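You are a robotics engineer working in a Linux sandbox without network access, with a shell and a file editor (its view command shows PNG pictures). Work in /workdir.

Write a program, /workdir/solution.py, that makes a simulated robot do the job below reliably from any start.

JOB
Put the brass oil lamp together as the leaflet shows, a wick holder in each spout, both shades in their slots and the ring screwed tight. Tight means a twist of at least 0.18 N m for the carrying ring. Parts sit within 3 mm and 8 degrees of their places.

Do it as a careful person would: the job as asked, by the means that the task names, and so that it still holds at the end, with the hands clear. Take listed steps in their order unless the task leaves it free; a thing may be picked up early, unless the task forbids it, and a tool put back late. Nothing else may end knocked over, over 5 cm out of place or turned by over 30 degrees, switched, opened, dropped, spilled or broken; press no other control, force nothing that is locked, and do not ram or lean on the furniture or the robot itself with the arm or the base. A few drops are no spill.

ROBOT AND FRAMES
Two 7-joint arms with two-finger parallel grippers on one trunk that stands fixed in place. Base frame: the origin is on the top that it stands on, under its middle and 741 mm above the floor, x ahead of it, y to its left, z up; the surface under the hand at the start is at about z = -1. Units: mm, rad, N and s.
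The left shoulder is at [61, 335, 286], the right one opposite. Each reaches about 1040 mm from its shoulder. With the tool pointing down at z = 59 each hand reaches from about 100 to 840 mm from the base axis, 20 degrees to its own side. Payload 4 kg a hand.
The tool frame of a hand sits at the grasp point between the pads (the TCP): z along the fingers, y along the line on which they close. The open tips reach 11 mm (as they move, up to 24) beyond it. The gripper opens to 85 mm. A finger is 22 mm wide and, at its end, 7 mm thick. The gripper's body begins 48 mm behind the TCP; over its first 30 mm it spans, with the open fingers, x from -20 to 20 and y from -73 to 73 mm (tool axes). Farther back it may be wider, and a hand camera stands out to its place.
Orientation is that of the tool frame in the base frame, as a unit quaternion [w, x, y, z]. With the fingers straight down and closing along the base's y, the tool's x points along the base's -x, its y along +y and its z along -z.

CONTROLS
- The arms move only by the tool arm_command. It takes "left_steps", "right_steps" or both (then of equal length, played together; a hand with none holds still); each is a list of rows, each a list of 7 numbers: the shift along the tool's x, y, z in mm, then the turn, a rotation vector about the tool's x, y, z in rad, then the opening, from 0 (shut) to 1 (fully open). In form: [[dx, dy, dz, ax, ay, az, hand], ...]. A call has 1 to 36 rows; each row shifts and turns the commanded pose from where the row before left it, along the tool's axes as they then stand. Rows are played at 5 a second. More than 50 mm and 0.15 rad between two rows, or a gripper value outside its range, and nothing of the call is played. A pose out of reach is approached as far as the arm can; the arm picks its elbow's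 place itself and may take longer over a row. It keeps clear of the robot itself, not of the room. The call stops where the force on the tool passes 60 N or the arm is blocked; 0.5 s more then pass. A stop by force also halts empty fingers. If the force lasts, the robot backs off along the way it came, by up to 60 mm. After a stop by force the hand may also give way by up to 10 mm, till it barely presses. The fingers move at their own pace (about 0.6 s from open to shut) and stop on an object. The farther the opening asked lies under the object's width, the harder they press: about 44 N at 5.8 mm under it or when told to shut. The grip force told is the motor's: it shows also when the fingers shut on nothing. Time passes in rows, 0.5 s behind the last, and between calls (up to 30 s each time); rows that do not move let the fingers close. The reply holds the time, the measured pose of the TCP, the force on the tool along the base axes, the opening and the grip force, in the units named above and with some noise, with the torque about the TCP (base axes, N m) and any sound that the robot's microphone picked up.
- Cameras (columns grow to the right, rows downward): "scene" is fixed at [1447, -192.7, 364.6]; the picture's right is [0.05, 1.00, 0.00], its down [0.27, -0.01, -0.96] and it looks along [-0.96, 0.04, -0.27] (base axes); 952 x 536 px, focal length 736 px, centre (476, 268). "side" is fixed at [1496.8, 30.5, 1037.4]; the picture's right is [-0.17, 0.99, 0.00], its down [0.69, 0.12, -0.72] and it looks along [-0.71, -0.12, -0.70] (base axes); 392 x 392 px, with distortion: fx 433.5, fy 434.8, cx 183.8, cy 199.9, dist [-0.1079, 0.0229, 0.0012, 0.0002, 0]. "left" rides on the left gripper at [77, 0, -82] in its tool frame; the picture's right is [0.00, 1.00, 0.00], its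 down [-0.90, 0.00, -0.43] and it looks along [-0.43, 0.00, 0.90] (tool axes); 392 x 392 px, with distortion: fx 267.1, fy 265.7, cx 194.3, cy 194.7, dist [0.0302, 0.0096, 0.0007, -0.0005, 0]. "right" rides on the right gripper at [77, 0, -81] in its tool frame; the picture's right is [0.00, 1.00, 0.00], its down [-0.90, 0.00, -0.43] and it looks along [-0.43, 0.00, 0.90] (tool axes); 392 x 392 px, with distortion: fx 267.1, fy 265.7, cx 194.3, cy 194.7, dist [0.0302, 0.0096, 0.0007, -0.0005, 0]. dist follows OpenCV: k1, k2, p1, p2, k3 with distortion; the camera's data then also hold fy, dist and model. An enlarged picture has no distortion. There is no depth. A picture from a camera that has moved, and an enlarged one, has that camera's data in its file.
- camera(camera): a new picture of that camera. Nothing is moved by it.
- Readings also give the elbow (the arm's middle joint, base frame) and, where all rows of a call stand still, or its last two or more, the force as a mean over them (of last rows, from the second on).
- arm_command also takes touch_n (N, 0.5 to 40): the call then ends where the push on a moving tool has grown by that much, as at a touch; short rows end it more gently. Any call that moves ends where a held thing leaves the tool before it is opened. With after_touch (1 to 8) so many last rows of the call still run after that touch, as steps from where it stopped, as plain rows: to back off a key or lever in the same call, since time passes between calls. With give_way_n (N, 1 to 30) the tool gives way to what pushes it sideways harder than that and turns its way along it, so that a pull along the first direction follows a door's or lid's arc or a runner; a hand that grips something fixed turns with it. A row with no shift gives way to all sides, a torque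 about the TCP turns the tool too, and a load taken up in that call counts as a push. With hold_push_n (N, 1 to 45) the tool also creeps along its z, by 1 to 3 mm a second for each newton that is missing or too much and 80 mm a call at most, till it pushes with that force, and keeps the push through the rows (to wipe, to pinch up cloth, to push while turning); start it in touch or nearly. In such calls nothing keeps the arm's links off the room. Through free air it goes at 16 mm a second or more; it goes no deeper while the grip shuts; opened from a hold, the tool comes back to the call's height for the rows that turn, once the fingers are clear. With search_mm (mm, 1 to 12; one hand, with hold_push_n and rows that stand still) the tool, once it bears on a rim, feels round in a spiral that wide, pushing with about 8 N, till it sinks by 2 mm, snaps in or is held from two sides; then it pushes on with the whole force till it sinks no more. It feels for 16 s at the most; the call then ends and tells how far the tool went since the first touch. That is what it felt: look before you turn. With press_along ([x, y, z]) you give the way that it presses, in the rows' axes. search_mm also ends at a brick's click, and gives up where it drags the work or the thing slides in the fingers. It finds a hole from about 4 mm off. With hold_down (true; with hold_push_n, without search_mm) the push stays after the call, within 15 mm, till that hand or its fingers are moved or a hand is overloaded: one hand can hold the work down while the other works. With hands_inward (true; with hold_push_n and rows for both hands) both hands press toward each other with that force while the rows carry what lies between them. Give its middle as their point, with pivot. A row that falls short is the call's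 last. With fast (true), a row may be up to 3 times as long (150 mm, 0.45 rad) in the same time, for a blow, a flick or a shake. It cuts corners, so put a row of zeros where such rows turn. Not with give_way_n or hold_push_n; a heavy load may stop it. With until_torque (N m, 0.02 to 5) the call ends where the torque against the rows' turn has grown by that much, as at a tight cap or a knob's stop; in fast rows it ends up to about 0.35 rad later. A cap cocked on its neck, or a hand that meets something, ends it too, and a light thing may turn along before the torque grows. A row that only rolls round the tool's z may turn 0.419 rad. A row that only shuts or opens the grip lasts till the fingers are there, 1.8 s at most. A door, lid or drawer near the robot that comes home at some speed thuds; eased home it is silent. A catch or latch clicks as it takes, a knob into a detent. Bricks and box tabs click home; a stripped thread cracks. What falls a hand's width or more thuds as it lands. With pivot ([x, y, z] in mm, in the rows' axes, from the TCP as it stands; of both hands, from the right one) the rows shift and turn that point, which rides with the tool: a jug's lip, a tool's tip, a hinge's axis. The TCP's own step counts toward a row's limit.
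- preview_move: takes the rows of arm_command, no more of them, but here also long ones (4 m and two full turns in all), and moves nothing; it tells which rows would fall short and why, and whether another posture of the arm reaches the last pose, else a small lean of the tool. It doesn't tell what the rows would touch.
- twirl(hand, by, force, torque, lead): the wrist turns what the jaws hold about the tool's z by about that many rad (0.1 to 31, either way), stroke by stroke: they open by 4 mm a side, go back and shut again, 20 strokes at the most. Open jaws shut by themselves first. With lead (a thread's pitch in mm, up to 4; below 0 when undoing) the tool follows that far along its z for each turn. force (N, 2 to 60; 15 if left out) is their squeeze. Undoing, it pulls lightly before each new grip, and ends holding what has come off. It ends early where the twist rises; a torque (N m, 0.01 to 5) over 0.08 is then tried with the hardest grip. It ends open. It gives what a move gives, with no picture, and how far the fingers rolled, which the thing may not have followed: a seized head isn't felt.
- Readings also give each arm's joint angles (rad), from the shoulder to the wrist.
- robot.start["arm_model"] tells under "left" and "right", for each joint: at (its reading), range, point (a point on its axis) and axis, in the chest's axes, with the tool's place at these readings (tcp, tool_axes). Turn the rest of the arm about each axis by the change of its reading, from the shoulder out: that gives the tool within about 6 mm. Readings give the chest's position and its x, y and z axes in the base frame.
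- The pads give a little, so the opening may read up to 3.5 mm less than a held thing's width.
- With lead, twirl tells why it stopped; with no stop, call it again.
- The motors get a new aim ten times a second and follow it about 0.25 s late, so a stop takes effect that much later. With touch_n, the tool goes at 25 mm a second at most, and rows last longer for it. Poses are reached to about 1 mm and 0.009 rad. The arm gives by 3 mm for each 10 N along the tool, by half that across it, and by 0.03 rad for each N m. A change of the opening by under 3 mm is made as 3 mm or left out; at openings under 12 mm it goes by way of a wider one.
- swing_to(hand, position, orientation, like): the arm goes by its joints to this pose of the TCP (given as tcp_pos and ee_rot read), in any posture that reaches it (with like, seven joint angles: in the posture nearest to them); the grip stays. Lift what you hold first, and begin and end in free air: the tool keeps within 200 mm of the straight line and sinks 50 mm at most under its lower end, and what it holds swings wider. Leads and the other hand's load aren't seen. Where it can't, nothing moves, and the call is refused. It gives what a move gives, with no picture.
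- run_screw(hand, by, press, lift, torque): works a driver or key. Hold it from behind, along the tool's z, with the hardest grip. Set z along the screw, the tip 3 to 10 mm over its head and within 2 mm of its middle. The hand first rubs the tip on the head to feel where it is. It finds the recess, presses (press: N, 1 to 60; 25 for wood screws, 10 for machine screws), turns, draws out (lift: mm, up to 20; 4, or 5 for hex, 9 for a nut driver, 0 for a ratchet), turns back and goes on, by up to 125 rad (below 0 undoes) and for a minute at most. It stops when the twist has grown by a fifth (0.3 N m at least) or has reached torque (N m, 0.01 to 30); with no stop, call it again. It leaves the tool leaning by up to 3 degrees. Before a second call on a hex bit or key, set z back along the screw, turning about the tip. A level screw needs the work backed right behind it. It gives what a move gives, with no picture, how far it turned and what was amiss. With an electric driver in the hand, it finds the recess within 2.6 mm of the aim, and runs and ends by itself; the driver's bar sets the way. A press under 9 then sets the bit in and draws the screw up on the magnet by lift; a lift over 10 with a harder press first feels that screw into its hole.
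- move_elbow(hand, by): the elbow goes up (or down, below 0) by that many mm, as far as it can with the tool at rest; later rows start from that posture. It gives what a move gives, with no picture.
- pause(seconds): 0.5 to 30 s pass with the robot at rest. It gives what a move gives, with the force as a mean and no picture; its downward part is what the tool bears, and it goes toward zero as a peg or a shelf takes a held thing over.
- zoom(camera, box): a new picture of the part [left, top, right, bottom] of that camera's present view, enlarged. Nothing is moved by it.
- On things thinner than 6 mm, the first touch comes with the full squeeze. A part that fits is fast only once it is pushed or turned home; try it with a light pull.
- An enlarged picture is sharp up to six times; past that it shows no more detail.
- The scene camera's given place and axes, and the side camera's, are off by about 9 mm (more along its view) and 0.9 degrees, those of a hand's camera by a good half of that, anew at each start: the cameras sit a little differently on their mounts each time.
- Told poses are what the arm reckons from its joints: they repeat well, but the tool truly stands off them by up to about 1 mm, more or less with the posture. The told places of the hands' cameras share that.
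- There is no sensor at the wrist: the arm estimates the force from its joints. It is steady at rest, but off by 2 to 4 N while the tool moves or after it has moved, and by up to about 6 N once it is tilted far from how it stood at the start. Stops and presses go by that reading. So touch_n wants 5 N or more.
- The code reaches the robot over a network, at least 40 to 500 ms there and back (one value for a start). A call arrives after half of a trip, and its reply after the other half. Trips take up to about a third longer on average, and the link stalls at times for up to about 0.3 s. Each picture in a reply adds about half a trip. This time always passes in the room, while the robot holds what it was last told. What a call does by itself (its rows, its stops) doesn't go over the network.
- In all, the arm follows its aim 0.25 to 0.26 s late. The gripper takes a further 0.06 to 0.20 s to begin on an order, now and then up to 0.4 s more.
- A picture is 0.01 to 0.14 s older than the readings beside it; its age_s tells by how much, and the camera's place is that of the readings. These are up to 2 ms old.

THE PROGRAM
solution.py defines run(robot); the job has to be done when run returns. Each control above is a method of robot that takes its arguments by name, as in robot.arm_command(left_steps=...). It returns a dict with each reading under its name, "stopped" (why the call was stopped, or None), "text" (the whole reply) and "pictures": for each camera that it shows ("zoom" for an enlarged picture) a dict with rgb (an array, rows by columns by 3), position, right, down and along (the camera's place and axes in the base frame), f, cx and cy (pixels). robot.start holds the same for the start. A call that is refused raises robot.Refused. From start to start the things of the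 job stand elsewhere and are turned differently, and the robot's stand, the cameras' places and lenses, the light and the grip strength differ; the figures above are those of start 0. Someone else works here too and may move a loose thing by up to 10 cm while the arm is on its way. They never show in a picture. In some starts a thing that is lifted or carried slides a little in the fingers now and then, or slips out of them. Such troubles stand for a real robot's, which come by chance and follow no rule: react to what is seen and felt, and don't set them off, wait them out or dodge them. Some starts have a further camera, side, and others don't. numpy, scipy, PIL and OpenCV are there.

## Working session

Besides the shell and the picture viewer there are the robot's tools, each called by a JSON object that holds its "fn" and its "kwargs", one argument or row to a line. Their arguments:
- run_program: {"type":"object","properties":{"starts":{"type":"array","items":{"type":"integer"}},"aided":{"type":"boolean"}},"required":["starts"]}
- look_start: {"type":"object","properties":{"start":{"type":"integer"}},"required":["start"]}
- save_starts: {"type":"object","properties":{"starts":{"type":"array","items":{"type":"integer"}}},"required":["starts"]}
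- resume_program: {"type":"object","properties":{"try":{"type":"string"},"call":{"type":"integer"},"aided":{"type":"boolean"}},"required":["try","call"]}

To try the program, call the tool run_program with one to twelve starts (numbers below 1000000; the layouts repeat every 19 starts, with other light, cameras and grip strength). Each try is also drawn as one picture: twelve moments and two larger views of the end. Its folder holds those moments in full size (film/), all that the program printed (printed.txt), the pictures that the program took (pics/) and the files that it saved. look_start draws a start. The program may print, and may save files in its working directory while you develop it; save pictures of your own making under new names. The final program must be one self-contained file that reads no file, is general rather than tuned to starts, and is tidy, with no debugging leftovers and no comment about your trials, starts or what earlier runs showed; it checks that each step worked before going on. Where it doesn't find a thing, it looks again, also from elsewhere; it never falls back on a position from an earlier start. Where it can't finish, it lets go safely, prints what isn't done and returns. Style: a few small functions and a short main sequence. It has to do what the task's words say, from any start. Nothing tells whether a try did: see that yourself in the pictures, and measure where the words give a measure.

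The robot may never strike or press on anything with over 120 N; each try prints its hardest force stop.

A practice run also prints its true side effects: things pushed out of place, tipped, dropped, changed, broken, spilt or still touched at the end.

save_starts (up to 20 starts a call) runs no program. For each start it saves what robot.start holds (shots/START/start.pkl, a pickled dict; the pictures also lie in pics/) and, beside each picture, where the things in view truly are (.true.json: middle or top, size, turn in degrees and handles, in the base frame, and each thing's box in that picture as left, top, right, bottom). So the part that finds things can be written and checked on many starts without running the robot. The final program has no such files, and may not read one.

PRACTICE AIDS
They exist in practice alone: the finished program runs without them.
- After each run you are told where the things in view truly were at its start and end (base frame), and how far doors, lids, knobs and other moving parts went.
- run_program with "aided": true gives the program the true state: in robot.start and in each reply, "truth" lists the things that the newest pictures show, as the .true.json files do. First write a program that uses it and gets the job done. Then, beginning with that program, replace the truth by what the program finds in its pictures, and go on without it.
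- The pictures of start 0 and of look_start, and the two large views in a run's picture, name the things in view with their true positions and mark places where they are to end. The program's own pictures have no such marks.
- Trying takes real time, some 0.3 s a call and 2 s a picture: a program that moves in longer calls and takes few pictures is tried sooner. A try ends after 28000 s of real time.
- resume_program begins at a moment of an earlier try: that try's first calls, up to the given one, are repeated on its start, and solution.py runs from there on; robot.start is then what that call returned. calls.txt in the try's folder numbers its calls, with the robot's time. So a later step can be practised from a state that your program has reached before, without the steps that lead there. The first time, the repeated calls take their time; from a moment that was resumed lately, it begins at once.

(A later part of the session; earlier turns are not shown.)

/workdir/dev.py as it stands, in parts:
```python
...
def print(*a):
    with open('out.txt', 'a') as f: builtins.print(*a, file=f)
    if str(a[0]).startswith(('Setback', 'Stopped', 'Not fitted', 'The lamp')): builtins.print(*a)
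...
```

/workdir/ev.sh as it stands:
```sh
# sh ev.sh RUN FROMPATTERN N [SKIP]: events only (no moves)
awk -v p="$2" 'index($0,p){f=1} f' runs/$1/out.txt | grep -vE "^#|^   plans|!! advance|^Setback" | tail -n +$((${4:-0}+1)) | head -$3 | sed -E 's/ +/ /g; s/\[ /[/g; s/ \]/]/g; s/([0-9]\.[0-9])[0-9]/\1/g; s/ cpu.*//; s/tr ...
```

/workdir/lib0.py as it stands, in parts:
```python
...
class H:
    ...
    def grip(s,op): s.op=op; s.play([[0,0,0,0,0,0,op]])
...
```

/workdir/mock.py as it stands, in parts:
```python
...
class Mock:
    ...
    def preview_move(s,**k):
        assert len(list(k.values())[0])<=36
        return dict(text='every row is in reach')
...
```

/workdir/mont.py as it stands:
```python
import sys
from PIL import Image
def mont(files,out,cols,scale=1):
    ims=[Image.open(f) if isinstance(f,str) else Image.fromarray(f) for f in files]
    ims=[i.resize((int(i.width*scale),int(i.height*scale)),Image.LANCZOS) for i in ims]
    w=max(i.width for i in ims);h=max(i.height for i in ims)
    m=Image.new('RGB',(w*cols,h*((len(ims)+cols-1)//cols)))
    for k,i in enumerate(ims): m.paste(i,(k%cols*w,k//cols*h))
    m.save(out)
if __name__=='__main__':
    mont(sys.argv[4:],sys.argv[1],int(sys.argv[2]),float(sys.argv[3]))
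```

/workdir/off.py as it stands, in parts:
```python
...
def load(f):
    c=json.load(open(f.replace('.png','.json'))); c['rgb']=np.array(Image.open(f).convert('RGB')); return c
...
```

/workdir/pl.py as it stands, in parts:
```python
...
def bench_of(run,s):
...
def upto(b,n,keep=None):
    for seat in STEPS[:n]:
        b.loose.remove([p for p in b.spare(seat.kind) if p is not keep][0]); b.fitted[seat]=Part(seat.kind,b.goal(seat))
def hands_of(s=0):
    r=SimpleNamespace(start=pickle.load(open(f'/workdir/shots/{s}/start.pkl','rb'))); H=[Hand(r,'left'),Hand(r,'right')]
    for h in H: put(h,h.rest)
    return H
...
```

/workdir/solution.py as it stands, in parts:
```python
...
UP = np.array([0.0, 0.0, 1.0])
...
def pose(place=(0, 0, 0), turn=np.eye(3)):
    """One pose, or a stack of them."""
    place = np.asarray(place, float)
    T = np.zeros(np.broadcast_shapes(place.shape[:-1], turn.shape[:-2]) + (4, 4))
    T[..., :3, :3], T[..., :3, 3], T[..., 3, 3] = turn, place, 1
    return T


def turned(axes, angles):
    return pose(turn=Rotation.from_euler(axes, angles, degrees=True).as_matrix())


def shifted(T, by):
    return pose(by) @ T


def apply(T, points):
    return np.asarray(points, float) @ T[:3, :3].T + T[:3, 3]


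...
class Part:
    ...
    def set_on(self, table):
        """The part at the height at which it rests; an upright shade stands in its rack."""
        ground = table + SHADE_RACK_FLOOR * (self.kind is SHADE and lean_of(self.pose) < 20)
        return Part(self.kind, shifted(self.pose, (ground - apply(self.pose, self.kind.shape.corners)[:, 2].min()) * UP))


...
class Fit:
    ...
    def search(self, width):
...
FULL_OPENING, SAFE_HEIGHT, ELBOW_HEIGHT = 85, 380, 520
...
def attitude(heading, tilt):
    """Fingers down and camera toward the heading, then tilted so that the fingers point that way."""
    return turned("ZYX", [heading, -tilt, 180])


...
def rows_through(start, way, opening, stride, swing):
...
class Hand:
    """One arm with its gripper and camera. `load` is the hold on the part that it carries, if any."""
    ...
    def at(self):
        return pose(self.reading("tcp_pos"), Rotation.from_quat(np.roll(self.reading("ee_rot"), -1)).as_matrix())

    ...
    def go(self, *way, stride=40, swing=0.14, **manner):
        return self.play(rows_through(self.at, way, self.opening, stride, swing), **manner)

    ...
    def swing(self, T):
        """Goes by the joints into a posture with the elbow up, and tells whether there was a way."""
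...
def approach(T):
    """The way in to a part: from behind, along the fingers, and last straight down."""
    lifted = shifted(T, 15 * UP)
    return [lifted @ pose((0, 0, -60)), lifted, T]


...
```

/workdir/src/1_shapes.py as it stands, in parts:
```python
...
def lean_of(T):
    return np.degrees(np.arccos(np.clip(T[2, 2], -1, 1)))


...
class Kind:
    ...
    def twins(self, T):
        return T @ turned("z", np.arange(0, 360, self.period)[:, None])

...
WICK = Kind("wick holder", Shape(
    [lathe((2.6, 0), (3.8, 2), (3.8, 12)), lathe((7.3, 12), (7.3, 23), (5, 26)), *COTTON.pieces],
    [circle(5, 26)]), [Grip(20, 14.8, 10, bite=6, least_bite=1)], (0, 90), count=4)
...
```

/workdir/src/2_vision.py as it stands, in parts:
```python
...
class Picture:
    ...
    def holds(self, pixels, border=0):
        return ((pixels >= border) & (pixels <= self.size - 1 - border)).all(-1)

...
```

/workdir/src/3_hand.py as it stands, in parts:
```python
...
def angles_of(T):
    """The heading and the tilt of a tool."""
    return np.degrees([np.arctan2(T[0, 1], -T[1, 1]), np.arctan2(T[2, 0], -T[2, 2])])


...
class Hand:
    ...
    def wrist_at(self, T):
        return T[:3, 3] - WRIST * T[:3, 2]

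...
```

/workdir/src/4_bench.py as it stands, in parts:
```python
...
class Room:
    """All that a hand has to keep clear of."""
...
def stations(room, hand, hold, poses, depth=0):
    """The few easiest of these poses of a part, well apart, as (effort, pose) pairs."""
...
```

```bash
cd /workdir && cat tk.py; cat vw.py; cat > /tmp/sh1.py <<'E'
import sys,glob,pickle,numpy as np
for r in sorted(glob.glob('/workdir/runs/01[35]_*')):
    L=pickle.load(open(r+'/log.pkl','rb')); out={}
    for i,c in enumerate(L):
        tr=c['truth'] or []
        b=[t for t in tr if t['name']=='shade arm']
        if not b or b[0]['centre'][2]<100 or c['tag']!='sits': continue
        b=b[0]; a=np.radians(b['yaw']); u=np.array([np.cos(a),np.sin(a)]); v=np.array([-u[1],u[0]])
        for t in tr:
            if t['name']=='lamp shade' and abs(t['centre'][2]-b['centre'][2]-30)<6:
                d=np.array(t['centre'])-b['centre']; x=d[:2]@u
                out.setdefault(x>0,[]).append(f"({abs(x)-72:.0f},{d[:2]@v:.0f},{d[2]:.0f} t{t['tilt']})")
    if out: print(r[-11:],*[' '.join(v) for v in out.values()],sep=' | ')
E
python /tmp/sh1.py
```

```text
"""true track of a thing through a run's pictures: python tk.py RUN NAME"""
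import sys,pickle,numpy as np
L=pickle.load(open(f'runs/{sys.argv[1]}/log.pkl','rb')); seen=[]
for i,c in enumerate(L):
    for t in c['truth'] or []:
        if t['name'].endswith(sys.argv[2]):
            v=np.r_[t['centre'],t['tilt']]
            if not any(abs(v-o).max()<=2 for o in seen): seen.append(v); print(f"p{i} t{c['t']:.0f} {c['tag']} {c['side'][0]}",*np.round(t['centre']).astype(int),'y',round(t['yaw']),'t',round(t['tilt']),end=' | ')
print()
"""crops with best fit: python vw.py RUN:PIC[:KIND] ..."""
import sys
from off import *
ims=[]; C={}
for a in sys.argv[1:]:
    r,n,*k=a.split(':'); p=pic(r,int(n))
    fits=[f for f in p.c['fits'] if not k or f[0]==k[0]]
    if fits:
        name,T,q,_=max(fits,key=lambda f:f[2]); sh=globals()[name]; sh=getattr(sh,'shape',sh)
        ims.append(crop(p,[(sh,T)],apply(T,sh.middle),min(sh.radius,70)+25,300))
    else: ims.append(cv2.resize(p.rgb.astype(np.uint8),(300,300),interpolation=cv2.INTER_AREA))
ims+=[ims[0]*0]*(-len(ims)%4 if len(ims)>4 else 0)
Image.fromarray(np.vstack([np.hstack(ims[i:i+4]) for i in range(0,len(ims),4)])).save('/tmp/m.png')
/013_start1 | (0,0,29 t1) (0,0,29 t0) (0,0,29 t0) (0,0,29 t0) (0,0,29 t0) (0,0,29 t0) (0,0,29 t0) (0,0,29 t0) (0,0,29 t0) (0,0,29 t0) (0,0,29 t0) | (-1,1,29 t0) (-1,1,29 t0) (-1,1,29 t0) (-1,1,29 t0) (-1,1,29 t0) (-1,1,29 t0) (-1,1,29 t0) (-1,1,29 t0) (-1,1,29 t0) (-1,1,29 t0)
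013_start11 | (0,1,30 t0) (0,1,30 t0) (0,1,30 t0) (0,1,30 t0) (0,1,30 t0) (0,1,30 t0) (0,1,30 t0) (0,1,30 t0) (0,1,30 t0) (0,1,30 t0) (0,1,30 t0) (0,1,30 t0) | (0,1,30 t0) (1,0,30 t0) (0,1,30 t0) (0,1,30 t0) (0,1,30 t0) (0,1,30 t0) (0,1,30 t0) (0,1,30 t0) (0,1,30 t0) (0,1,30 t0) (0,1,30 t0)
013_start13 | (0,-1,30 t0) (0,-1,30 t0) (0,-1,30 t0) (0,-1,30 t0) (0,-1,30 t0) (0,-1,30 t0) (0,-1,30 t0) (0,-1,30 t0) (0,-1,30 t0) (0,-1,30 t0) | (0,-1,30 t0) (0,-1,30 t0) (0,-1,30 t0) (0,-1,30 t0) (0,-1,30 t0) (0,-1,30 t0) (0,-1,30 t0) (0,-1,30 t0) (0,-1,30 t0)
013_start19 | (0,1,29 t0) (0,1,29 t0) (0,1,29 t0) (0,1,29 t0) (0,1,29 t0) (0,1,29 t0) (0,1,29 t0) (0,1,29 t0) (0,1,29 t0) (0,1,29 t0) (0,1,29 t0) | (0,1,29 t0) (0,1,29 t0) (0,1,29 t0) (0,1,29 t0) (0,1,29 t0) (0,1,29 t0) (0,1,29 t0) (0,1,29 t0) (0,1,29 t0) (0,1,29 t0)
/013_start2 | (0,0,30 t0) (0,0,30 t0) (0,0,30 t0) (0,0,30 t0) (0,0,30 t0) (0,0,30 t0) (0,0,30 t0) (0,0,30 t0) (0,0,30 t0) (0,0,30 t0) | (-0,1,30 t0) (-0,1,30 t0) (-0,1,30 t0) (-0,1,30 t0) (-0,1,30 t0) (-0,1,30 t0) (-0,1,30 t0) (-0,1,30 t0) (-0,1,30 t0)
/013_start3 | (0,-1,29 t0) (0,-1,29 t0) (0,-1,29 t0) (0,-1,29 t0) (0,-1,29 t0) (0,-1,29 t0) (0,-1,29 t0) (0,-1,29 t0) (0,-1,29 t0) (0,-1,29 t0) (0,-1,29 t0) (0,-1,29 t0) | (0,1,29 t0) (0,1,29 t0) (0,1,29 t0) (0,1,29 t0) (0,1,29 t0) (0,1,29 t0) (0,1,29 t0) (0,1,29 t0) (0,1,29 t0) (0,1,29 t0) (0,1,29 t0)
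/013_start7 | (0,-0,29 t0) (0,-0,29 t0) (0,-0,29 t0) (0,-0,29 t0) (0,-0,29 t0) (0,-0,29 t0) (0,-0,29 t0) (0,-0,29 t0) (0,-0,29 t0) (0,-0,29 t0) | (-1,1,29 t0) (-1,1,29 t0) (-1,1,29 t0) (-1,1,29 t0) (-1,1,29 t0) (-1,1,29 t0) (-1,1,29 t0) (-1,1,29 t0) (-1,1,29 t0)
/013_start8 | (-0,0,30 t0) (-0,0,30 t0) (-0,0,30 t0) (-0,0,30 t0) (-0,0,30 t0) (-0,0,30 t0) (-0,0,30 t0) (-0,0,30 t0) (-0,0,30 t0) (-0,0,30 t0) | (-0,1,30 t0) (-0,1,30 t0) (-0,1,30 t0) (-0,1,30 t0) (-0,1,30 t0) (-0,1,30 t0) (-0,1,30 t0) (-0,1,30 t0) (-0,1,30 t0)
/013_start9 | (-0,-1,29 t0) (-1,-0,29 t0) (-1,-0,29 t0) (-1,-0,29 t0) (-1,-0,29 t0) (-1,-0,29 t0) (-1,-0,29 t0) (-1,-0,29 t0) (-1,-0,29 t0) (-1,-0,29 t0) (-1,-0,29 t0) | (1,0,29 t0) (1,0,29 t0) (1,0,29 t0) (1,0,29 t0) (1,0,29 t0) (1,0,29 t0) (1,0,29 t0) (1,0,29 t0) (1,0,29 t0) (1,0,29 t0)
015_start10 | (0,-0,30 t0) (0,-0,30 t0) (0,-0,30 t0) (0,-0,30 t0) (0,-0,30 t0) (0,-0,30 t0) (0,-0,30 t0) (0,-0,30 t0) (0,-0,30 t0) | (-1,1,30 t0) (-1,1,30 t0) (-1,1,30 t0) (-1,1,30 t0) (-1,1,30 t0) (-1,1,30 t0) (-1,1,30 t0) (-1,1,30 t0)
015_start12 | (0,1,30 t0) (0,1,30 t0) (0,1,30 t0) (0,1,30 t0) (0,1,30 t0) (0,1,30 t0) (0,1,30 t0) (0,1,30 t0) (0,1,30 t0) (0,1,30 t0) (0,1,30 t0) (0,1,30 t0) (0,1,30 t0) (0,1,30 t0) (0,1,30 t0) (0,1,30 t0) (0,1,30 t0) (0,1,30 t0) (0,1,30 t0) (0,1,30 t0) (0,1,30 t0) (0,1,30 t0) (0,1,30 t0) (0,1,30 t0) (0,1,30 t0) (0,1,30 t0)
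015_start14 | (0,1,30 t0)
015_start15 | (-1,0,30 t0)
015_start17 | (-1,0,30 t0) (-1,0,30 t0) (-1,0,30 t0) (-1,0,30 t0) (-1,0,30 t0) (-1,0,30 t0) (-1,0,30 t0) (-1,0,30 t0) (-1,0,30 t0) (-1,0,30 t0) (-1,0,30 t0) (-1,0,30 t0) (-1,0,30 t0) (-1,0,30 t0) (-1,0,30 t0) (-1,0,30 t0) (-1,0,30 t0) (-1,0,30 t0) (-1,0,30 t0) (-1,0,30 t0) (-1,0,30 t0) (-1,0,30 t0) (-1,0,30 t0) (-1,0,30 t0) (-1,0,30 t0) (-1,0,30 t0) (-1,0,30 t0) (-1,0,30 t0) (-1,0,30 t0) (-1,0,30 t0) (-1,0,30 t0) (-1,0,30 t0) (-1,0,30 t0) (-1,0,30 t0) (-1,0,30 t0) (-1,0,30 t0) (-1,0,30 t0) (-1,0,30 t0) (-1,0,30 t0) (-1,0,30 t0) (-1,0,30 t0) (-1,0,30 t0) (-1,0,30 t0) (-1,0,30 t0) (-1,0,30 t0) (-1,0,30 t0) (-1,0,30 t0) (-1,0,30 t0) (-1,0,30 t0) (-1,0,30 t0) (-1,0,30 t0) (-1,0,30 t0) (-1,0,30 t0) (-1,0,30 t0) (-1,0,30 t0) (-1,0,30 t0) (-1,0,30 t0) (-1,0,30 t0) (-1,0,30 t0) (-1,0,30 t0) (-1,0,30 t0) (-1,0,30 t0) (-1,0,30 t0) (-1,0,30 t0) (-1,0,30 t0) (-1,0,30 t0) (-1,0,30 t0) (-1,0,30 t0) (-1,0,30 t0) (-1,0,30 t0) (-1,0,30 t0) (-1,0,30 t0) (-1,0,30 t0) (-1,0,30 t0) (-1,0,30 t0) (-1,0,30 t0) | (-1,-0,30 t1) (-1,-0,30 t0) (-0,-1,30 t0) (-1,-0,30 t0) (-0,-1,30 t0) (-1,-0,30 t0) (-1,-0,30 t0) (-1,-0,30 t0) (-1,-0,30 t0) (-1,-0,30 t0) (-1,-0,30 t0) (-1,-0,30 t0) (-1,-0,30 t0) (-1,-0,30 t0) (-1,-0,30 t0) (-1,-0,30 t0) (-1,-0,30 t0) (-1,-0,30 t0) (-1,-0,30 t0) (-1,-0,30 t0) (-1,-0,30 t0) (-1,-0,30 t0) (-1,-0,30 t0) (-1,-0,30 t0) (-1,-0,30 t0) (-1,-0,30 t0) (-1,-0,30 t0) (-1,-0,30 t0) (-1,-0,30 t0) (-1,-0,30 t0) (-1,-0,30 t0) (-1,-0,30 t0) (-1,-0,30 t0) (-1,-0,30 t0) (-1,-0,30 t0) (-1,-0,30 t0) (-1,-0,30 t0) (-1,-0,30 t0) (-1,-0,30 t0) (-1,-0,30 t0) (-1,-0,30 t0) (-1,-0,30 t0) (-1,-0,30 t0) (-1,-0,30 t0) (-1,-0,30 t0) (-1,-0,30 t0) (-1,-0,30 t0) (-1,-0,30 t0) (-1,-0,30 t0) (-1,-0,30 t0) (-1,-0,30 t0) (-1,-0,30 t0) (-1,-0,30 t0) (-1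,-0,30 t0) (-1,-0,30 t0) (-1,-0,30 t0) (-1,-0,30 t0) (-1,-0,30 t0) (-1,-0,30 t0) (-1,-0,30 t0) (-1,-0,30 t0) (-1,-0,30 t0) (-1,-0,30 t0) (-1,-0,30 t0) (-1,-0,30 t0) (-1,-0,30 t0) (-1,-0,30 t0) (-1,-0,30 t0) (-1,-0,30 t0) (-1,-0,30 t0) (-1,-0,30 t0) (-1,-0,30 t0) (-1,-0,30 t0) (-1,-0,30 t0) (-1,-0,30 t0)
015_start18 | (1,-1,30 t0)
/015_start5 | (0,0,29 t0) (0,0,29 t0) (0,0,29 t0) (0,0,29 t0) (0,0,29 t0) (0,0,29 t0) (0,0,29 t0) (0,0,29 t0) (0,0,29 t0) (0,0,29 t0) | (-0,-1,29 t0) (-0,-1,29 t0) (-0,-1,29 t0) (-0,-1,29 t0) (-0,-1,29 t0) (-0,-1,29 t0) (-0,-1,29 t0) (-0,-1,29 t0) (-0,-1,29 t0)
```

```bash
cd /workdir && python vw.py 016_start26:91 016_start26:95 016_start26:101 016_start26:103 016_start34:91 016_start34:97 016_start20:146 016_start20:156
```

```text
(no output)
```

View /tmp/m.png

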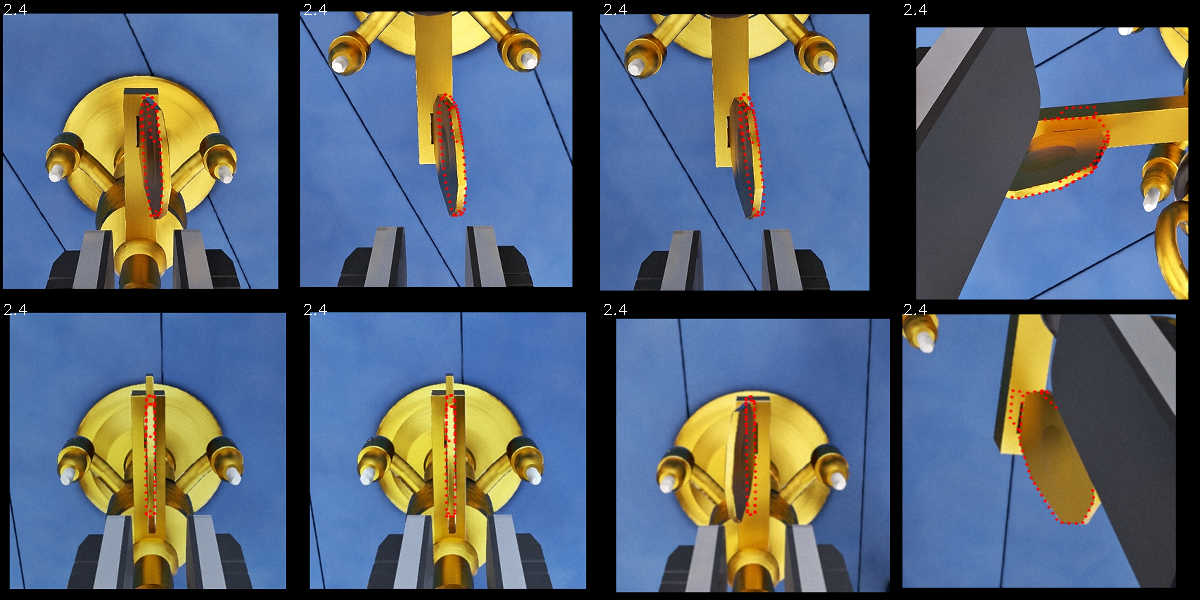

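```bash
cd /workdir && ls runs/016_start34/film | tail -4; awk '/^== shade \[/{f++} f>=2' runs/016_start34/out.txt | grep -v follow | sed -E 's/ +/ /g; s/\[ /[/g; s/ \]/]/g; s/(Mz.*) q \[.*\]/\1/; s/([0-9]\.[0-9])[0-9]/\1/g' | cut -c1-170 | head -32; python vw.py 016_start34:85 016_start34:87 016_start34:88 016_start34:89; python - <<'E'
from PIL import Image
import glob
fs=sorted(glob.glob('/workdir/runs/016_start34/film/*'))
a=Image.open('/tmp/m.png'); b=Image.open('/workdir/runs/016_start34/film.png'); print(b.size,[Image.open(f).size for f in fs[-3:]])
E
```

```text
08_632s.png
09_742s.png
10_870s.png
11_985s.png
== shade [234.1 47.9 4.4] [141.6 -0.2 -0.5] cpu 86 call 610
 plans 76
#614 t893.6 swing l [380.4 560.4 380.2] [30.0 -0.0 179.8] w 16.0 F [0.3, 0.5, -0.4] Mz -0.1
 plan shade fit 5 right take [-38.4 -0.2] leave [-37.6 0.] w 3 [0. -0. 56.5]
#627 t905.4 take r [232.5 48. 105.7] [-37.8 -0.2 -179.6] w 16.4 F [-0.5, -0.7, -0.1] Mz 0.0
#629 t908.3 take r [232.7 47.7 60.8] [-37.4 -0.2 -179.6] w 16.4 F [-1.6, -0.4, -0.2] Mz 0.0
#630 t909.6 stay r [232.7 47.8 61.2] [-37.4 -0.3 -179.5] w 3.1 F [-1.8, -0.8, -0.4] Mz 0.0
#631 t911.8 take r [232.2 47.6 127.7] [-37.9 -0.3 -179.5] w 0.0 F [0.6, -1.3, -1.8] Mz 0.0 stopped in row 7 (right hand): the held thing left the tool; the commanded pose
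 !! take the shade is not in the hand
 !! advance the shade is not in the hand
Setback: the shade is not in the hand.
#632 t912.9 stay r [232.3 47.7 127.6] [-37.9 -0.3 -179.5] w 16.0 F [0.8, -1.0, -1.7] Mz 0.0
#634 t915.3 let_go r [231. 47.3 203.] [-37.9 -0.2 -179.4] w 16.0 F [0.2, -0.7, -0.5] Mz -0.1
#638 t920.5 stay r [231.8 47.4 359.4] [-38.0 -0.2 179.7] w 85.3 F [-0.7, -0.6, -0.9] Mz 0.0
== shade [193.6 79.3 4.3] [141.3 0.6 -0.4] cpu 88 call 640
 plans 70
 plan shade fit 5 right take [-38.6 0.6] leave [-37.6 0.] w 3 [0. -0. 56.5]
#649 t930.0 take r [196.2 76.9 105.8] [-38.2 0.8 -179.7] w 16.0 F [0.2, -0.8, -0.6] Mz -0.0
#651 t932.9 take r [195.2 77.2 61.] [-38.2 1.0 -179.4] w 16.0 F [-0.5, -0.3, 0.4] Mz 0.0
#652 t934.2 stay r [195.3 77.2 61.2] [-38.2 1.0 -179.4] w 2.7 F [-0.8, -0.7, 0.7] Mz 0.0
#653 t936.3 take r [195.9 75.8 136.] [-38.2 0.8 -179.6] w 2.7 F [0.4, 0.2, -2.6] Mz -0.0
 took [194.9 77.8 4.4] [-38.1 0.9 0.4] pic 88 q [0.6 0.7 0.7 0.3 0.5 0.4 0.5]
 in hand moved [-0.2 0.2 -8.1] [1.2 -6.4 -0.0] pic 89 q [0.7 0.6 0.9 0.8 0.8 0.8 0.9]
 seat [483.5 -198. 133.3] [-37.5 0. 0.] moved [-0.0 0.5] 0.1 pic 90 q [0.9 0.9 0.9 0.9 0.9]
#664 t948.4 settle r [484.1 -195.2 205.8] [-37.5 -6.1 178.9] w 3.1 F [-0.2, -0.2, 11.5] Mz 0.0
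#665 t949.3 settle r [484.9 -195.9 205.1] [-37.4 -6.5 179.3] w 3.1 F [-1.0, 0.3, 19.2] Mz 0.0
#666 t950.3 settle r [485.1 -196.6 204.8] [-37.7 -7.1 179.5] w 2.7 F [3.2, -0.6, 26.4] Mz -0.0
#667 t951.2 settle r [485.9 -197.5 203.1] [-37.8 -7.6 179.8] w 3.1 F [4.1, -3.8, 32.5] Mz 0.1
#668 t953.5 lower r [482.5 -197.7 180.5] [-37.7 -6.4 179.4] w 2.7 F [4.2, -2.1, 17.0] Mz 0.0
 home True [0.1 -0.7 -1.4]
#669 t955.1 stay r [482.3 -197.8 180.3] [-37.7 -6.5 179.3] w 16.0 F [-0.1, -0.3, 1.2] Mz -0.0
#671 t957.2 let_go r [473.1 -193.3 245.] [-37.5 -6.2 178.7] w 16.0 F [0.1, -0.5, -1.5] Mz -0.1
(1280, 1000) [(640, 400), (640, 400), (640, 400)]
```

View /tmp/m.png

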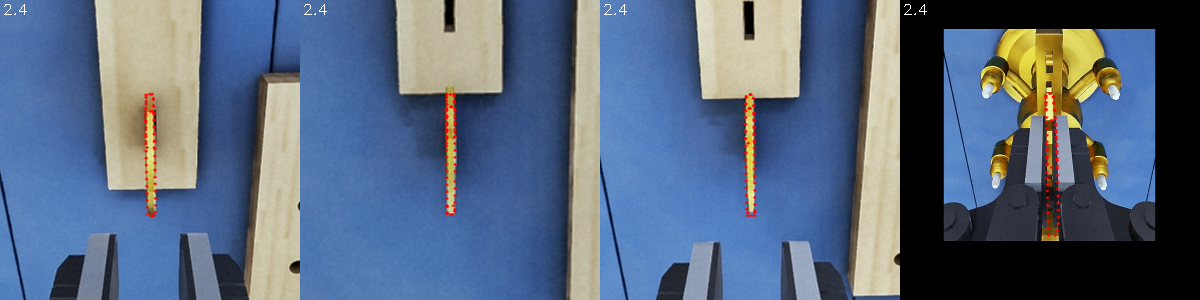

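```bash
cd /workdir; cat ctx.sh; W=170 sh ev.sh 016_start20 "sits shade True" 12; echo; grep -B4 "^Setback" runs/016_start24/out.txt | cut -c1-330; echo;  awk '/^== wick/{f++} f>=4' runs/016_start63/out.txt | grep -E "preview|plans" | sed -E 's/^#[0-9]+ //; s/ +/ /g' | cut -c1-240 | head -12
```

```text
# sh ctx.sh RUN PATTERN BEFORE AFTER [MAX]: compact context of a pattern
grep -m ${5:-1} -B$3 -A$4 -E "$2" runs/$1/out.txt | sed -E 's/ +/ /g; s/\[ /[/g; s/ \]/]/g; s/; the commanded pose.*//; s/the force on the tool changed by as much as was asked/TOUCH/; s/ \((left|right) hand\)//; s/([0-9]\.[0-9])[0-9]/\1/g; s/ Mz [-.0-9]+ q \[[^]]*\]//' | cut -c1-${W:-200}
 sits shade True [1.0 -0.9 1.0] [-0.2 0.3 0.0] pic 116 q [0.8 0.7 0.7 0.7 0.6 0.5 0.4]
 table -9.7 foot [171.1 -131.2 -9.7] [86.9 0. 0.] missing [] [('shade', 153, 156, 0)]
== shade [152.9 156.4 -4.0] [-73.5 0.0 -0.2]
 plan shade fit 9 right take [-73.5 4.9] leave [-92.8 5.] w 3 [-4.3 -0. 56.3]
 took [151.8 152.9 -3.7] [-73.3 0.6 -0.2] pic 143 q [0.8 0.8 0.8 0.5 0.5 0.8 0.5]
 in hand moved [-0.5 -0.4 -0.2] [0.1 0.3 -0.3] pic 144 q [0.8 0.8 0.8 0.8 0.8 0.8 0.8]
 seat [167.3 -203.5 125.2] [-92.4 0. 0.] moved [-0.2 -0.4] 0.4 pic 145 q [0.9 0.9 0.9 0.9 0.9]
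 home True [-0.1 0.2 1.1]
 sits shade False [0.7 1.4 1.] [-0.2 3.4 0.1] pic 146 q [0.6 0.6 0.5 0.5 0.5 0.4 0.4]
 sits shade False [-2.5 7.3 -0.2] [0.8 0.7 -2.1] pic 147 q [0.3 0.3 0.3 0.2 0.4 0.2 0.6]
 sits shade False [2.4 7.1 -0.1] [4.1 -3.1 -2.9] pic 148 q [0.3 0.3 0.3 0.3 0.4 0.3 0.5]
 sits shade False [-1.8 5.7 -0.5] [3.6 -0.4 -0.9] pic 149 q [0.2 0.4 0.3 0.3 0.6 0.2 0.6]

   took [ 109.07 -210.72   -4.07] [-75.  -0.   0.]  pic 79 q [0.99]
#452 t564.8 follow l [ 249.7 -297.7   87.3] [ -68.31  -30.18 -178.4 ] w 31.7 F [-2.0, -1.9, 0.5] Mz 0.19 q [-1.8 -0.8 -3.1  1.6 -3.  -0.2  2.9]
#453 preview 3 left hand would fall short: row 1, 2, 3 (row 1: joint 3, 5 at its end (1 is at the shoulder); short by 36.0 mm and 0.052 rad; another posture of the arm reaches the last pose)
   !! advance the left hand did not get through
Setback: the left hand did not get through.

 plans 0
 plans 0
 plans 72
preview 14 left hand would fall short: row 14 (row 14: the arm would meet the robot's body; short by 8.0 mm and 0.0 rad; no clear posture reaches the last pose from here; it does with the tool turned by [0.07, 0.244, 0.087] rad about the ba
preview 14 left hand would fall short: row 14 (row 14: the arm would meet the robot's body; short by 8.0 mm and 0.0 rad; no clear posture reaches the last pose from here; it does with the tool turned by [0.07, 0.244, 0.087] rad about the ba
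preview 14 left hand would fall short: row 14 (row 14: the arm would meet the robot's body; short by 7.0 mm and 0.0 rad; no clear posture reaches the last pose from here; it does with the tool turned by [0.07, 0.244, 0.087] rad about the ba
preview 14 left hand would fall short: row 14 (row 14: the arm would meet the robot's body; short by 7.0 mm and 0.0 rad; no clear posture reaches the last pose from here; it does with the tool turned by [-0.122, 0.227, 0.07] rad about the b
preview 14 left hand would fall short: row 9, 10, 11, 12, 13, 14 (row 9: the arm would meet the robot's body; short by 75.0 mm and 0.401 rad; no clear posture reaches the last pose from here; it does with the tool turned by [-0.122, 0.227, 
preview 14 left hand would fall short: row 14 (row 14: the arm would meet the robot's body; short by 7.0 mm and 0.0 rad; no clear posture reaches the last pose from here; it does with the tool turned by [-0.122, 0.227, 0.07] rad about the b
preview 14 left hand would fall short: row 14 (row 14: the arm would meet the robot's body; short by 7.0 mm and 0.0 rad; no clear posture reaches the last pose from here; it does with the tool turned by [0.07, 0.227, 0.105] rad about the ba
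preview 14 left hand would fall short: row 14 (row 14: the arm would meet the robot's body; short by 7.0 mm and 0.0 rad; no clear posture reaches the last pose from here; it does with the tool turned by [0.07, 0.227, 0.105] rad about the ba
preview 14 left hand would fall short: row 14 (row 14: the arm would meet the robot's body; short by 6.0 mm and 0.0 rad; no clear posture reaches the last pose from here; it does with the tool turned by [0.07, 0.227, 0.105] rad about the ba
```

```bash
cd /workdir && cat pl.py; cat off.py | head -50; awk '/^== wick/{f++} f>=4' runs/016_start63/out.txt | grep -E "^==|table" | sed -E 's/ +/ /g' | cut -c1-150 | uniq | head -5;  awk '/^== wick/{f++} f>=4' runs/016_start63/out.txt | grep -E "preview" | sed -E 's/^#[0-9]+ preview [0-9]+ //; s/row [0-9, ]+//g; s/short by.*//' | sort | uniq -c | sort -rn | head; python - <<'E'
import json,glob
for s in (6,25,44):
    for f in glob.glob(f'/workdir/shots/{s}/**/*.true.json',recursive=True):
        d=json.load(open(f)); d=d if isinstance(d,list) else d.get('things',d)
        for t in d:
            if 'wick' in t['name'] and t.get('tilt',0)>30: print(s,t['centre'],t['yaw'],t['tilt']); break
        else: continue
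        break
E
W=170 sh ev.sh 015_start6 "sits font True" 40 | grep -E "plan|took|home|==|!!"
```

```text
"""offline bench from a run's overview pictures and the truth"""
from sv import *
def bench_of(run,s):
    b=Bench(); tr=truth(s%19); b.table=[t for t in tr if 'foot' in t['name']][0]['centre'][2]-105
    fn=f'/tmp/chart_{s%19}.pkl'
    if os.path.exists(fn): b.free,b.wood=pickle.load(open(fn,'rb'))
    else:
        for p in pics(f'{run}_start{s}'):
            if p.c['tag']=='take': break
            if p.c['tag']=='look_around' and p.f<300: p.screens.append((TRUNK,pose())); b.chart(Scene(p,b.table))
        pickle.dump((b.free,b.wood),open(fn,'wb'))
    for t in tr:
        k=kind_of(t)
        if k:
            p=Part(k,pose(t['centre'])@turned('z',t['yaw'])@turned('x',min(k.leans,key=lambda l:abs(l-t['tilt'])))@pose(-k.shape.bounds[0,4:6].mean()*UP)).set_on(b.table)
            if k is FOOT: b.foot=p
            else: b.loose.append(p)
    return b
def upto(b,n,keep=None):
    for seat in STEPS[:n]:
        b.loose.remove([p for p in b.spare(seat.kind) if p is not keep][0]); b.fitted[seat]=Part(seat.kind,b.goal(seat))
def hands_of(s=0):
    r=SimpleNamespace(start=pickle.load(open(f'/workdir/shots/{s}/start.pkl','rb'))); H=[Hand(r,'left'),Hand(r,'right')]
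    for h in H: put(h,h.rest)
    return H
def put(h,T): h.reply={h.side+'_tcp_pos':T[:3,3],h.side+'_ee_rot':np.roll(Rotation.from_matrix(T[:3,:3]).as_quat(),1)}
import os; os.environ['OPENBLAS_NUM_THREADS']='1'
import glob,json,pickle,time
for f in sorted(glob.glob('/workdir/src/*.py')): exec(compile(open(f).read(),f,'exec'))
from mont import mont
from PIL import Image
np.set_printoptions(precision=2,suppress=True,linewidth=200)
def eye(c): return pose(c['position'],Rotation.from_matrix(np.array([c[k] for k in('right','down','along')]).T).as_matrix())
def load(f):
    c=json.load(open(f.replace('.png','.json'))); c['rgb']=np.array(Image.open(f).convert('RGB')); return c
def draw(p,solids,s=1,crop=None):
    im=cv2.resize(p.rgb.astype(np.uint8),None,fx=s,fy=s,interpolation=cv2.INTER_CUBIC)
    for sh,T in solids:
        for u in p.project(outline(p,sh,T,p.screens)[0]): cv2.circle(im,tuple(np.round(((u+.5)*s-.5)*16).astype(int).tolist()),12,(255,0,0),-1,cv2.LINE_AA,4)
    if im.shape[1]>im.shape[0]:
        o=(im.shape[1]-im.shape[0])//2; im=im[:,o:o+im.shape[0]]
    return im
def show(T): return f"{T[:3,3]} {Rotation.from_matrix(T[:3,:3]).as_euler('ZYX',degrees=True)}"
def pics(run,*tags):
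    out=[]
    for i,c in enumerate(pickle.load(open(glob.glob(f'/workdir/runs/{run}/log.pkl')[0],'rb'))):
        if tags and c['tag'] not in tags: continue
        c['rgb']=cv2.imdecode(c['png'],1); p=Picture(c,c['eye'],[(fingers(c['w']),c['at'])]); p.c=c; p.n=i; out.append(p)
    return out
def calibrated(run):
    P=pics(run); fn=f'/tmp/cal_{run}.pkl'
    try: C=pickle.load(open(fn,'rb'))
    except Exception:
        C={}
        for side in('left','right'):
            ps=[Picture(p.c,inv(p.c['at'])@p.eye) for p in P if p.c['tag']=='padopen' and p.c['side']==side]
            f=Fit(PAD_STRIPES,np.eye(4),ps,(4,4,4,.3,.3,.3))
            for i in range(30):
                g=Fit(PAD_STRIPES,pose(f.pose[:3,3]+RANDOM.normal(size=3)*(4 if i%2 else 1)),ps,(2,2,2,.3,.3,.3))
                if g.quality>f.quality: f=g
            C[side]=f.pose; print(run,side,show(f.pose),f.quality)
        pickle.dump(C,open(fn,'wb'))
    for p in P: p.eye=p.c['at']@inv(C[p.c['side']])@inv(p.c['at'])@p.eye
    return P
def crop(p,solids,m,rad,n=400,sp=7):
    u=p.project(m); r=rad*p.scale_at(m); s=n/(2*r); o=u-r
    im=cv2.warpAffine(p.rgb.astype(np.uint8),np.array([[s,0,-o[0]*s],[0,s,-o[1]*s]]),(n,n),flags=cv2.INTER_CUBIC)
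    for sh,T in solids:
        for q in p.project(outline(p,sh,T,p.screens,spacing=sp/s)[0]): cv2.circle(im,tuple(np.round((q-o)*s*16).astype(int).tolist()),13,(255,0,0),-1,cv2.LINE_AA,4)
    cv2.putText(im,'%.1f'%(s*p.scale_at(m)),(2,14),0,.5,(255,255,255))
    return im
_LOG={}
def log_of(run):
    if run not in _LOG: _LOG.clear(); _LOG[run]=pickle.load(open(f'/workdir/runs/{run}/log.pkl','rb'))
    return _LOG[run]
def pic(run,n):
== wick holder [ 85.81 -65.32 -0.39] [163.82 0. 90.07] cpu 89 call 318
== wick holder [ 85.81 -65.32 -0.39] [163.82 0. 90.07] cpu 203 call 442
== wick holder [ 85.81 -65.32 -0.39] [163.82 0. 90.07] cpu 317 call 562
 table -7.7 foot [ 363.68 -155.47 -7.72] [-35.43 0. 0. ] missing [] [('carry', 260, 193, 101), ('shade', 207, 106, 2), ('spool', 390, 5, 0), ('shade',
== wick holder [ 85.81 -65.32 -0.39] [163.82 0. 90.07] cpu 452 call 716
   1320 left hand would fall short: (: the arm would meet the robot's body; 
6 [91.0, -48.0, 3.0] 164.0 90
25 [91.0, -48.0, -2.0] 164.0 90
44 [91.0, -48.0, 0.0] 164.0 90
== wick holder [456.5 -65.8 -5.5] [-0. 0. -0.]
 plan wick holder fit 6 right take [-45. 10.] leave [-19.4 10.] w 14.8 [-5.1 -0. 38.3]
 took [453.8 -65.0 -5.4] [-45. -0. -0.] err [-0.1 -0.0 -0.9] y 57.0 t0 pic 46 q [0.9]
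 home True [0.7 0.0 1.2]
== wick holder [293.7 -24.5 -5.5] [-0. -0. 0.]
 plan wick holder fit 6 right take [15. 10.] leave [55.7 10.] w 14.8 [-5.1 -0. 38.3]
 !! take the wick holder is not in the hand
== wick holder [329.1 164.6 -5.5] [0. -0. -0.]
 plan wick holder fit 6 right take [45. 10.] leave [55.7 10.] w 14.8 [-5.1 -0. 38.3]
 took [326.7 166.0 -5.5] [45. -0. -0.] err [0.7 0.0 -1.] y -43.0 t0 pic 55 q [0.3 0.9]
 home True [-0.1 -0.2 0.7]
== wick holder [89.5 -67.2 1.8] [163.6 0. 90.0]
 plan wick holder fit 14 left take [-0.5 -40.0] leave [-4.1 50.] w 14.8 [-9.3 -0. 32.4]
 took [304.0 -28.5 2.0] [177.9 89.3 178.9] err [-0.4 -0.8 -1.1] y 89.0 t90 pic 59 q [0.3 0.9]
 home True [0.3 1.2 3.7]
== wick holder [89.5 -67.2 1.8] [163.6 0. 90.0]
 plan wick holder aside 18 left take [73.6 19.9] leave [60. 20.] w 14.8 [-22.7 0. 12.7]
 took [85.5 -65.7 1.8] [-105.6 89.9 -179.3] err [-0.2 -0. -1.2] y 164.0 t90 pic 63 q [0.8]
== wick holder [480. 50. 1.7] [60. 90. 0.]
 plan wick holder fit 12 left take [60. -40.] leave [-4.1 50.] w 14.8 [-9.3 -0. 32.4]
 took [479.2 49.3 2.1] [-119.9 89.1 179.9] err [0.4 -0.6 -1.1] y 150.0 t90 pic 65 q [0.9]
 home True [-1.1 -0.9 4.7]
```

```bash
cd /workdir && cat > /tmp/p6.py <<'E'
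import sys; sys.path.insert(0,'/workdir')
from pl import *
b=bench_of('013',6); H=hands_of(6); w=[p for p in b.loose if p.kind is WICK and lean_of(p.pose)>20][0]
upto(b,6,w); room=Room(b,w)
for h in holds(w,b.table):
    for hand in H:
        for e,T in stations(room,hand,h,WICK.twins(w.pose)):
            t=T@h.tool; print(hand.side,'rel',angles_of(h.tool)[1].round(),'cost',round(h.cost,1),'eff',round(e,1),angles_of(t).round(),'roll',np.degrees(np.arcsin(t[2,1])).round(),'wrist',hand.wrist_at(t).round())
E
python /tmp/p6.py; awk '/^== wick/{f++} f>=4' runs/016_start63/out.txt | grep -E "preview" | head -20 | sed -E 's/.*short: //; s/the arm would meet the robot.s body//; s/no clear posture.*turned by//; s/rad about.*//' | sort | uniq -c | sort -rn | head -8; W=220 sh ctx.sh 015_start6 "took .*85.5" 4 0
```

```text
left rel -115.0 cost 12.6 eff 3.4 [-106.  -25.] roll -0.0 wrist [  54. -176.  303.]
left rel -110.0 cost 12.1 eff 3.6 [-106.  -20.] roll -0.0 wrist [  61. -151.  313.]
left rel -105.0 cost 11.6 eff 8.9 [-106.  -15.] roll -0.0 wrist [  69. -126.  321.]
left rel 105.0 cost 9.6 eff 10.3 [74. 15.] roll 0.0 wrist [  69. -126.  321.]
left rel 110.0 cost 10.1 eff 5.1 [74. 20.] roll 0.0 wrist [  61. -151.  313.]
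left rel 115.0 cost 10.6 eff 4.9 [74. 25.] roll 0.0 wrist [  54. -176.  303.]
      6 row 14 (row 14: ; short by 7.0 mm and 0.0 rad;  [-0.122, 0.227, 0.07] 
      4 row 14 (row 14: ; short by 8.0 mm and 0.0 rad;  [0.07, 0.244, 0.087] 
      4 row 14 (row 14: ; short by 7.0 mm and 0.0 rad;  [0.07, 0.227, 0.105] 
      3 row 9, 10, 11, 12, 13, 14 (row 9: ; short by 75.0 mm and 0.401 rad;  [-0.122, 0.227, 0
      2 row 14 (row 14: ; short by 7.0 mm and 0.0 rad;  [0.07, 0.244, 0.087] 
      1 row 14 (row 14: ; short by 6.0 mm and 0.0 rad;  [0.07, 0.227, 0.105] 
#250 t416.8 take l [87. -59.6 64.5] [73.6 -19.7 179.8] w 27.7 F [0.1, -0.2, 0.6]
#252 t419.5 take l [90.4 -49.2 21.8] [73.7 -19.8 179.7] w 27.7 F [-0.1, -1.1, 1.0]
#253 t420.7 stay l [90.4 -49.3 22.] [73.7 -19.8 179.7] w 14.8 F [-0.3, -0.8, 1.6]
#254 t422.8 take l [84.8 -69.2 92.7] [73.7 -19.8 179.7] w 14.8 F [-0.6, 0.0, -0.2]
 took [85.5 -65.7 1.8] [-105.6 89.9 -179.3] err [-0.2 -0. -1.2] true yaw 164.0 tilt 90 pic 63 q [0.8]
```

```bash
cd /workdir && cat > t_prev.py <<'E'

import re
def run(robot):
    hands=[Hand(robot,'left'),Hand(robot,'right')]
    for h in hands:
        h.go(shifted(h.at,(0,0,SAFE_HEIGHT-h.at[2,3]))); h.swing(h.rest)
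    h=hands[0]
    table=[t for t in robot.start['truth'] if 'foot' in t['name']][0]['centre'][2]-105.5
    w=Part(WICK,pose((85.8,-65.5,0))@turned('xz',[90,163.8])).set_on(table)
    h.opening=27.8
    for hd,sg in((73.8,1),(-106.2,-1)):
      out=[]
      for tilt in (15,25):
        for roll in (0,4,7.5,12):
            T=pose(apply(w.pose,20*UP))@turned('ZX',[73.8,roll])@turned('z',-73.8)@attitude(hd,sg*tilt)@pose((0,0,-21))
            top=shifted(attitude(hd if sg>0 else -60,0),(250,0,330))
            t=robot.preview_move(left_steps=rows_through(h.at,[top,*approach(T)],h.opening,1000,1.6))['text']
            out.append('ok' if 'every row' in t else re.search(r'short by ([0-9]+)',t)[1])
      print(round(table),hd,*out)
E
cat src/*.py t_prev.py > solution.py
```

```text
(no output)
```

{"fn": "run_program", "kwargs": {
  "starts": [25,63],
  "aided": true
}}

```text
start 25: the program ran to its end; ended at 19 s after 20 calls; force stops 0; side effects: none; picture: runs/017_start25/film.png
truly, at the start (base frame, mm): lamp foot middle [364.0, -155.0, 96.0], turned -36.0 degrees; vase turning middle [577.0, -18.0, 12.0], turned -81.0 degrees; ball turning middle [6.0, 123.0, 1.0], turned -93.0 degrees; oil font middle [670.0, -306.0, 9.0], turned 38.0 degrees; wick holder middle [91.0, -48.0, -2.0], turned 164.0 degrees; wick holder middle [290.0, -24.0, 9.0], turned 58.0 degrees; wick holder middle [454.0, -65.0, 9.0], turned 57.0 degrees; wick holder middle [326.0, 166.0, 9.0], turned -43.0 degrees; font cover middle [502.0, -242.0, -2.0], turned 10.0 degrees; shade arm middle [697.0, -123.0, -3.0], turned -20.0 degrees; lamp shade middle [263.0, 64.0, 30.0], turned 144.0 degrees; lamp shade middle [205.0, 106.0, 30.0], turned 144.0 degrees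; spool turning middle [389.0, 6.0, 11.0], turned 145.0 degrees; wooden collar middle [35.0, 182.0, -3.0], turned 38.0 degrees; carrying ring middle [260.0, 198.0, -1.0], turned 164.0 degrees; shade block middle [234.0, 85.0, -1.0], turned 144.0 degrees
truly, at the end (base frame, mm): lamp foot middle [364.0, -155.0, 96.0], turned -36.0 degrees; vase turning middle [577.0, -18.0, 12.0], turned -81.0 degrees; ball turning middle [6.0, 123.0, 1.0], turned -93.0 degrees; oil font middle [670.0, -306.0, 9.0], turned 38.0 degrees; wick holder middle [91.0, -48.0, -2.0], turned 164.0 degrees; wick holder middle [290.0, -24.0, 9.0], turned 58.0 degrees; wick holder middle [454.0, -65.0, 9.0], turned 57.0 degrees; wick holder middle [326.0, 166.0, 9.0], turned -43.0 degrees; font cover middle [502.0, -242.0, -2.0], turned 10.0 degrees; shade arm middle [697.0, -123.0, -3.0], turned -20.0 degrees; lamp shade middle [263.0, 64.0, 30.0], turned 144.0 degrees; lamp shade middle [205.0, 106.0, 30.0], turned 144.0 degrees; spool turning middle [389.0, 6.0, 11.0], turned 145.0 degrees; wooden collar middle [35.0, 182.0, -3.0], turned 38.0 degrees; carrying ring middle [260.0, 198.0, -1.0], turned 164.0 degrees; oil lamp leaflet middle [458.0, -507.0, 123.0], turned 149.0 degrees
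-10 73.8 23 15 8 ok 16 9 ok ok
-10 -106.2 23 15 9 ok 18 9 15 ok

start 63: the program ran to its end; ended at 23 s after 20 calls; force stops 0; side effects: none; picture: runs/017_start63/film.png
truly, at the start (base frame, mm): lamp foot middle [364.0, -155.0, 98.0], turned -36.0 degrees; vase turning middle [577.0, -18.0, 14.0], turned -81.0 degrees; ball turning middle [6.0, 123.0, 3.0], turned -93.0 degrees; oil font middle [670.0, -306.0, 11.0], turned 38.0 degrees; wick holder middle [91.0, -48.0, 1.0], turned 164.0 degrees; wick holder middle [290.0, -24.0, 12.0], turned 58.0 degrees; wick holder middle [454.0, -65.0, 12.0], turned 57.0 degrees; wick holder middle [326.0, 166.0, 12.0], turned -43.0 degrees; font cover middle [502.0, -242.0, 0.0], turned 10.0 degrees; shade arm middle [697.0, -123.0, -1.0], turned -20.0 degrees; lamp shade middle [263.0, 64.0, 33.0], turned 144.0 degrees; lamp shade middle [205.0, 106.0, 33.0], turned 144.0 degrees; spool turning middle [389.0, 6.0, 13.0], turned 145.0 degrees; wooden collar middle [35.0, 182.0, -1.0], turned 38.0 degrees; carrying ring middle [260.0, 198.0, 1.0], turned 164.0 degrees; oil lamp leaflet middle [458.0, -507.0, 126.0], turned 149.0 degrees
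truly, at the end (base frame, mm): lamp foot middle [364.0, -155.0, 98.0], turned -36.0 degrees; vase turning middle [577.0, -18.0, 14.0], turned -81.0 degrees; ball turning middle [6.0, 123.0, 3.0], turned -93.0 degrees; oil font middle [670.0, -306.0, 11.0], turned 38.0 degrees; wick holder middle [91.0, -48.0, 1.0], turned 164.0 degrees; wick holder middle [290.0, -24.0, 12.0], turned 58.0 degrees; wick holder middle [454.0, -65.0, 12.0], turned 57.0 degrees; wick holder middle [326.0, 166.0, 12.0], turned -43.0 degrees; font cover middle [502.0, -242.0, 0.0], turned 10.0 degrees; shade arm middle [697.0, -123.0, -1.0], turned -20.0 degrees; lamp shade middle [263.0, 64.0, 33.0], turned 144.0 degrees; lamp shade middle [205.0, 106.0, 33.0], turned 144.0 degrees; spool turning middle [389.0, 6.0, 13.0], turned 145.0 degrees; wooden collar middle [35.0, 182.0, -1.0], turned 38.0 degrees; carrying ring middle [260.0, 198.0, 1.0], turned 164.0 degrees; oil lamp leaflet middle [458.0, -507.0, 126.0], turned 149.0 degrees
-8 73.8 20 15 10 14 19 11 5 ok
-8 -106.2 21 15 10 17 19 13 6 ok
```

```bash
cd /workdir
for s in 4 12 14 18; do echo == $s; grep -A14 "w 45.5 \[" runs/015_start$s/out.txt | grep -E "w 45.5 \[|stay|!! take|in hand|home|sits" | sed -E 's/ +/ /g; s/\[ /[/g; s/ \]/]/g; s/ Mz.*//; s/([0-9]\.[0-9])[0-9]/\1/g' | cut -c1-130 | head -8; done
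```

```text
== 4
== 12
 plan shade fit 30 right take [122.2 61.7] leave [-138.2 -45.] w 45.5 [26.9 -0. 51.8]
#755 t1317.4 stay r [471.2 70. 15.1] [123.6 -58.4 174.5] w 0.0 F [-1.1, 0.9, 3.9]
 !! take the shade is not in the hand
#756 t1319.1 stay r [471.3 69.8 13.6] [123.6 -58.5 174.6] w 58.0 F [-0.2, 2.6, 1.5]
#761 t1326.8 stay r [494.8 24.9 359.9] [118.9 -58.6 179.9] w 85.1 F [-0.4, 2.0, -0.9]
== 14
 plan shade fit 28 right take [66.8 -34.3] leave [-154.9 45.] w 45.5 [-31.9 -0. 46.8]
 !! take the right hand did not get through
#650 t1005.4 stay r [205.3 -23.9 360.1] [66.6 34.2 179.9] w 85.1 F [-1.6, -0.8, 0.8]
 plan shade aside 39 left take [-114.4 -26.0] leave [-120. -25.] w 45.5 [52.6 0. 1.0]
#762 t1174.0 stay l [113.6 166.2 22.8] [-114.1 22.4 179.8] w 45.5 F [0.9, 0.4, -0.6]
 in hand moved [0.5 0.0 0.4] [0.2 0.0 0.4] err [0.5 -0.4 1.2] true yaw -30.0 tilt 87 pic 205 q [0.7 0.7 0.8 0.8 0.8 0.8 0.8]
#770 t1186.9 stay l [443.7 -29.2 23.] [-119.6 25.1 179.7] w 58.4 F [1.3, 0.6, -0.9]
 plan shade aside 12 left take [60. -35.] leave [60. -35.] w 45.5 [-29.3 -0. 48.3]
== 18
 plan shade fit 19 right take [70.0 -34.4] leave [-161.0 40.] w 45.5 [-27.8 -0. 50.6]
 !! take the shade is not as it was
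#539 t924.6 stay r [245.8 -43.4 360.1] [70.1 34.2 -179.9] w 84.8 F [-1.8, -0.1, -0.2]
 plan shade aside 15 right take [74.2 -10.0] leave [60. 5.] w 45.5 [-45.8 0. 12.6]
#617 t1059.3 stay r [169.1 145.4 24.6] [73.5 6.8 178.6] w 46.1 F [-0.7, -0.8, 1.5]
 in hand moved [-0.6 0.1 0.8] [0.3 -0.2 -0.1] err [0.1 0.3 1.6] true yaw 151.0 tilt 93 pic 141 q [0.8 0.8 0.9 0.9 0.9 0.9 0.9]
#625 t1071.2 stay r [441.6 9.6 20.2] [59.5 -5.2 179.4] w 58.9 F [-0.8, -1.3, 0.8]
 plan shade aside 11 left take [60. -35.] leave [60. -35.] w 45.5 [-29.3 -0. 48.3]
```

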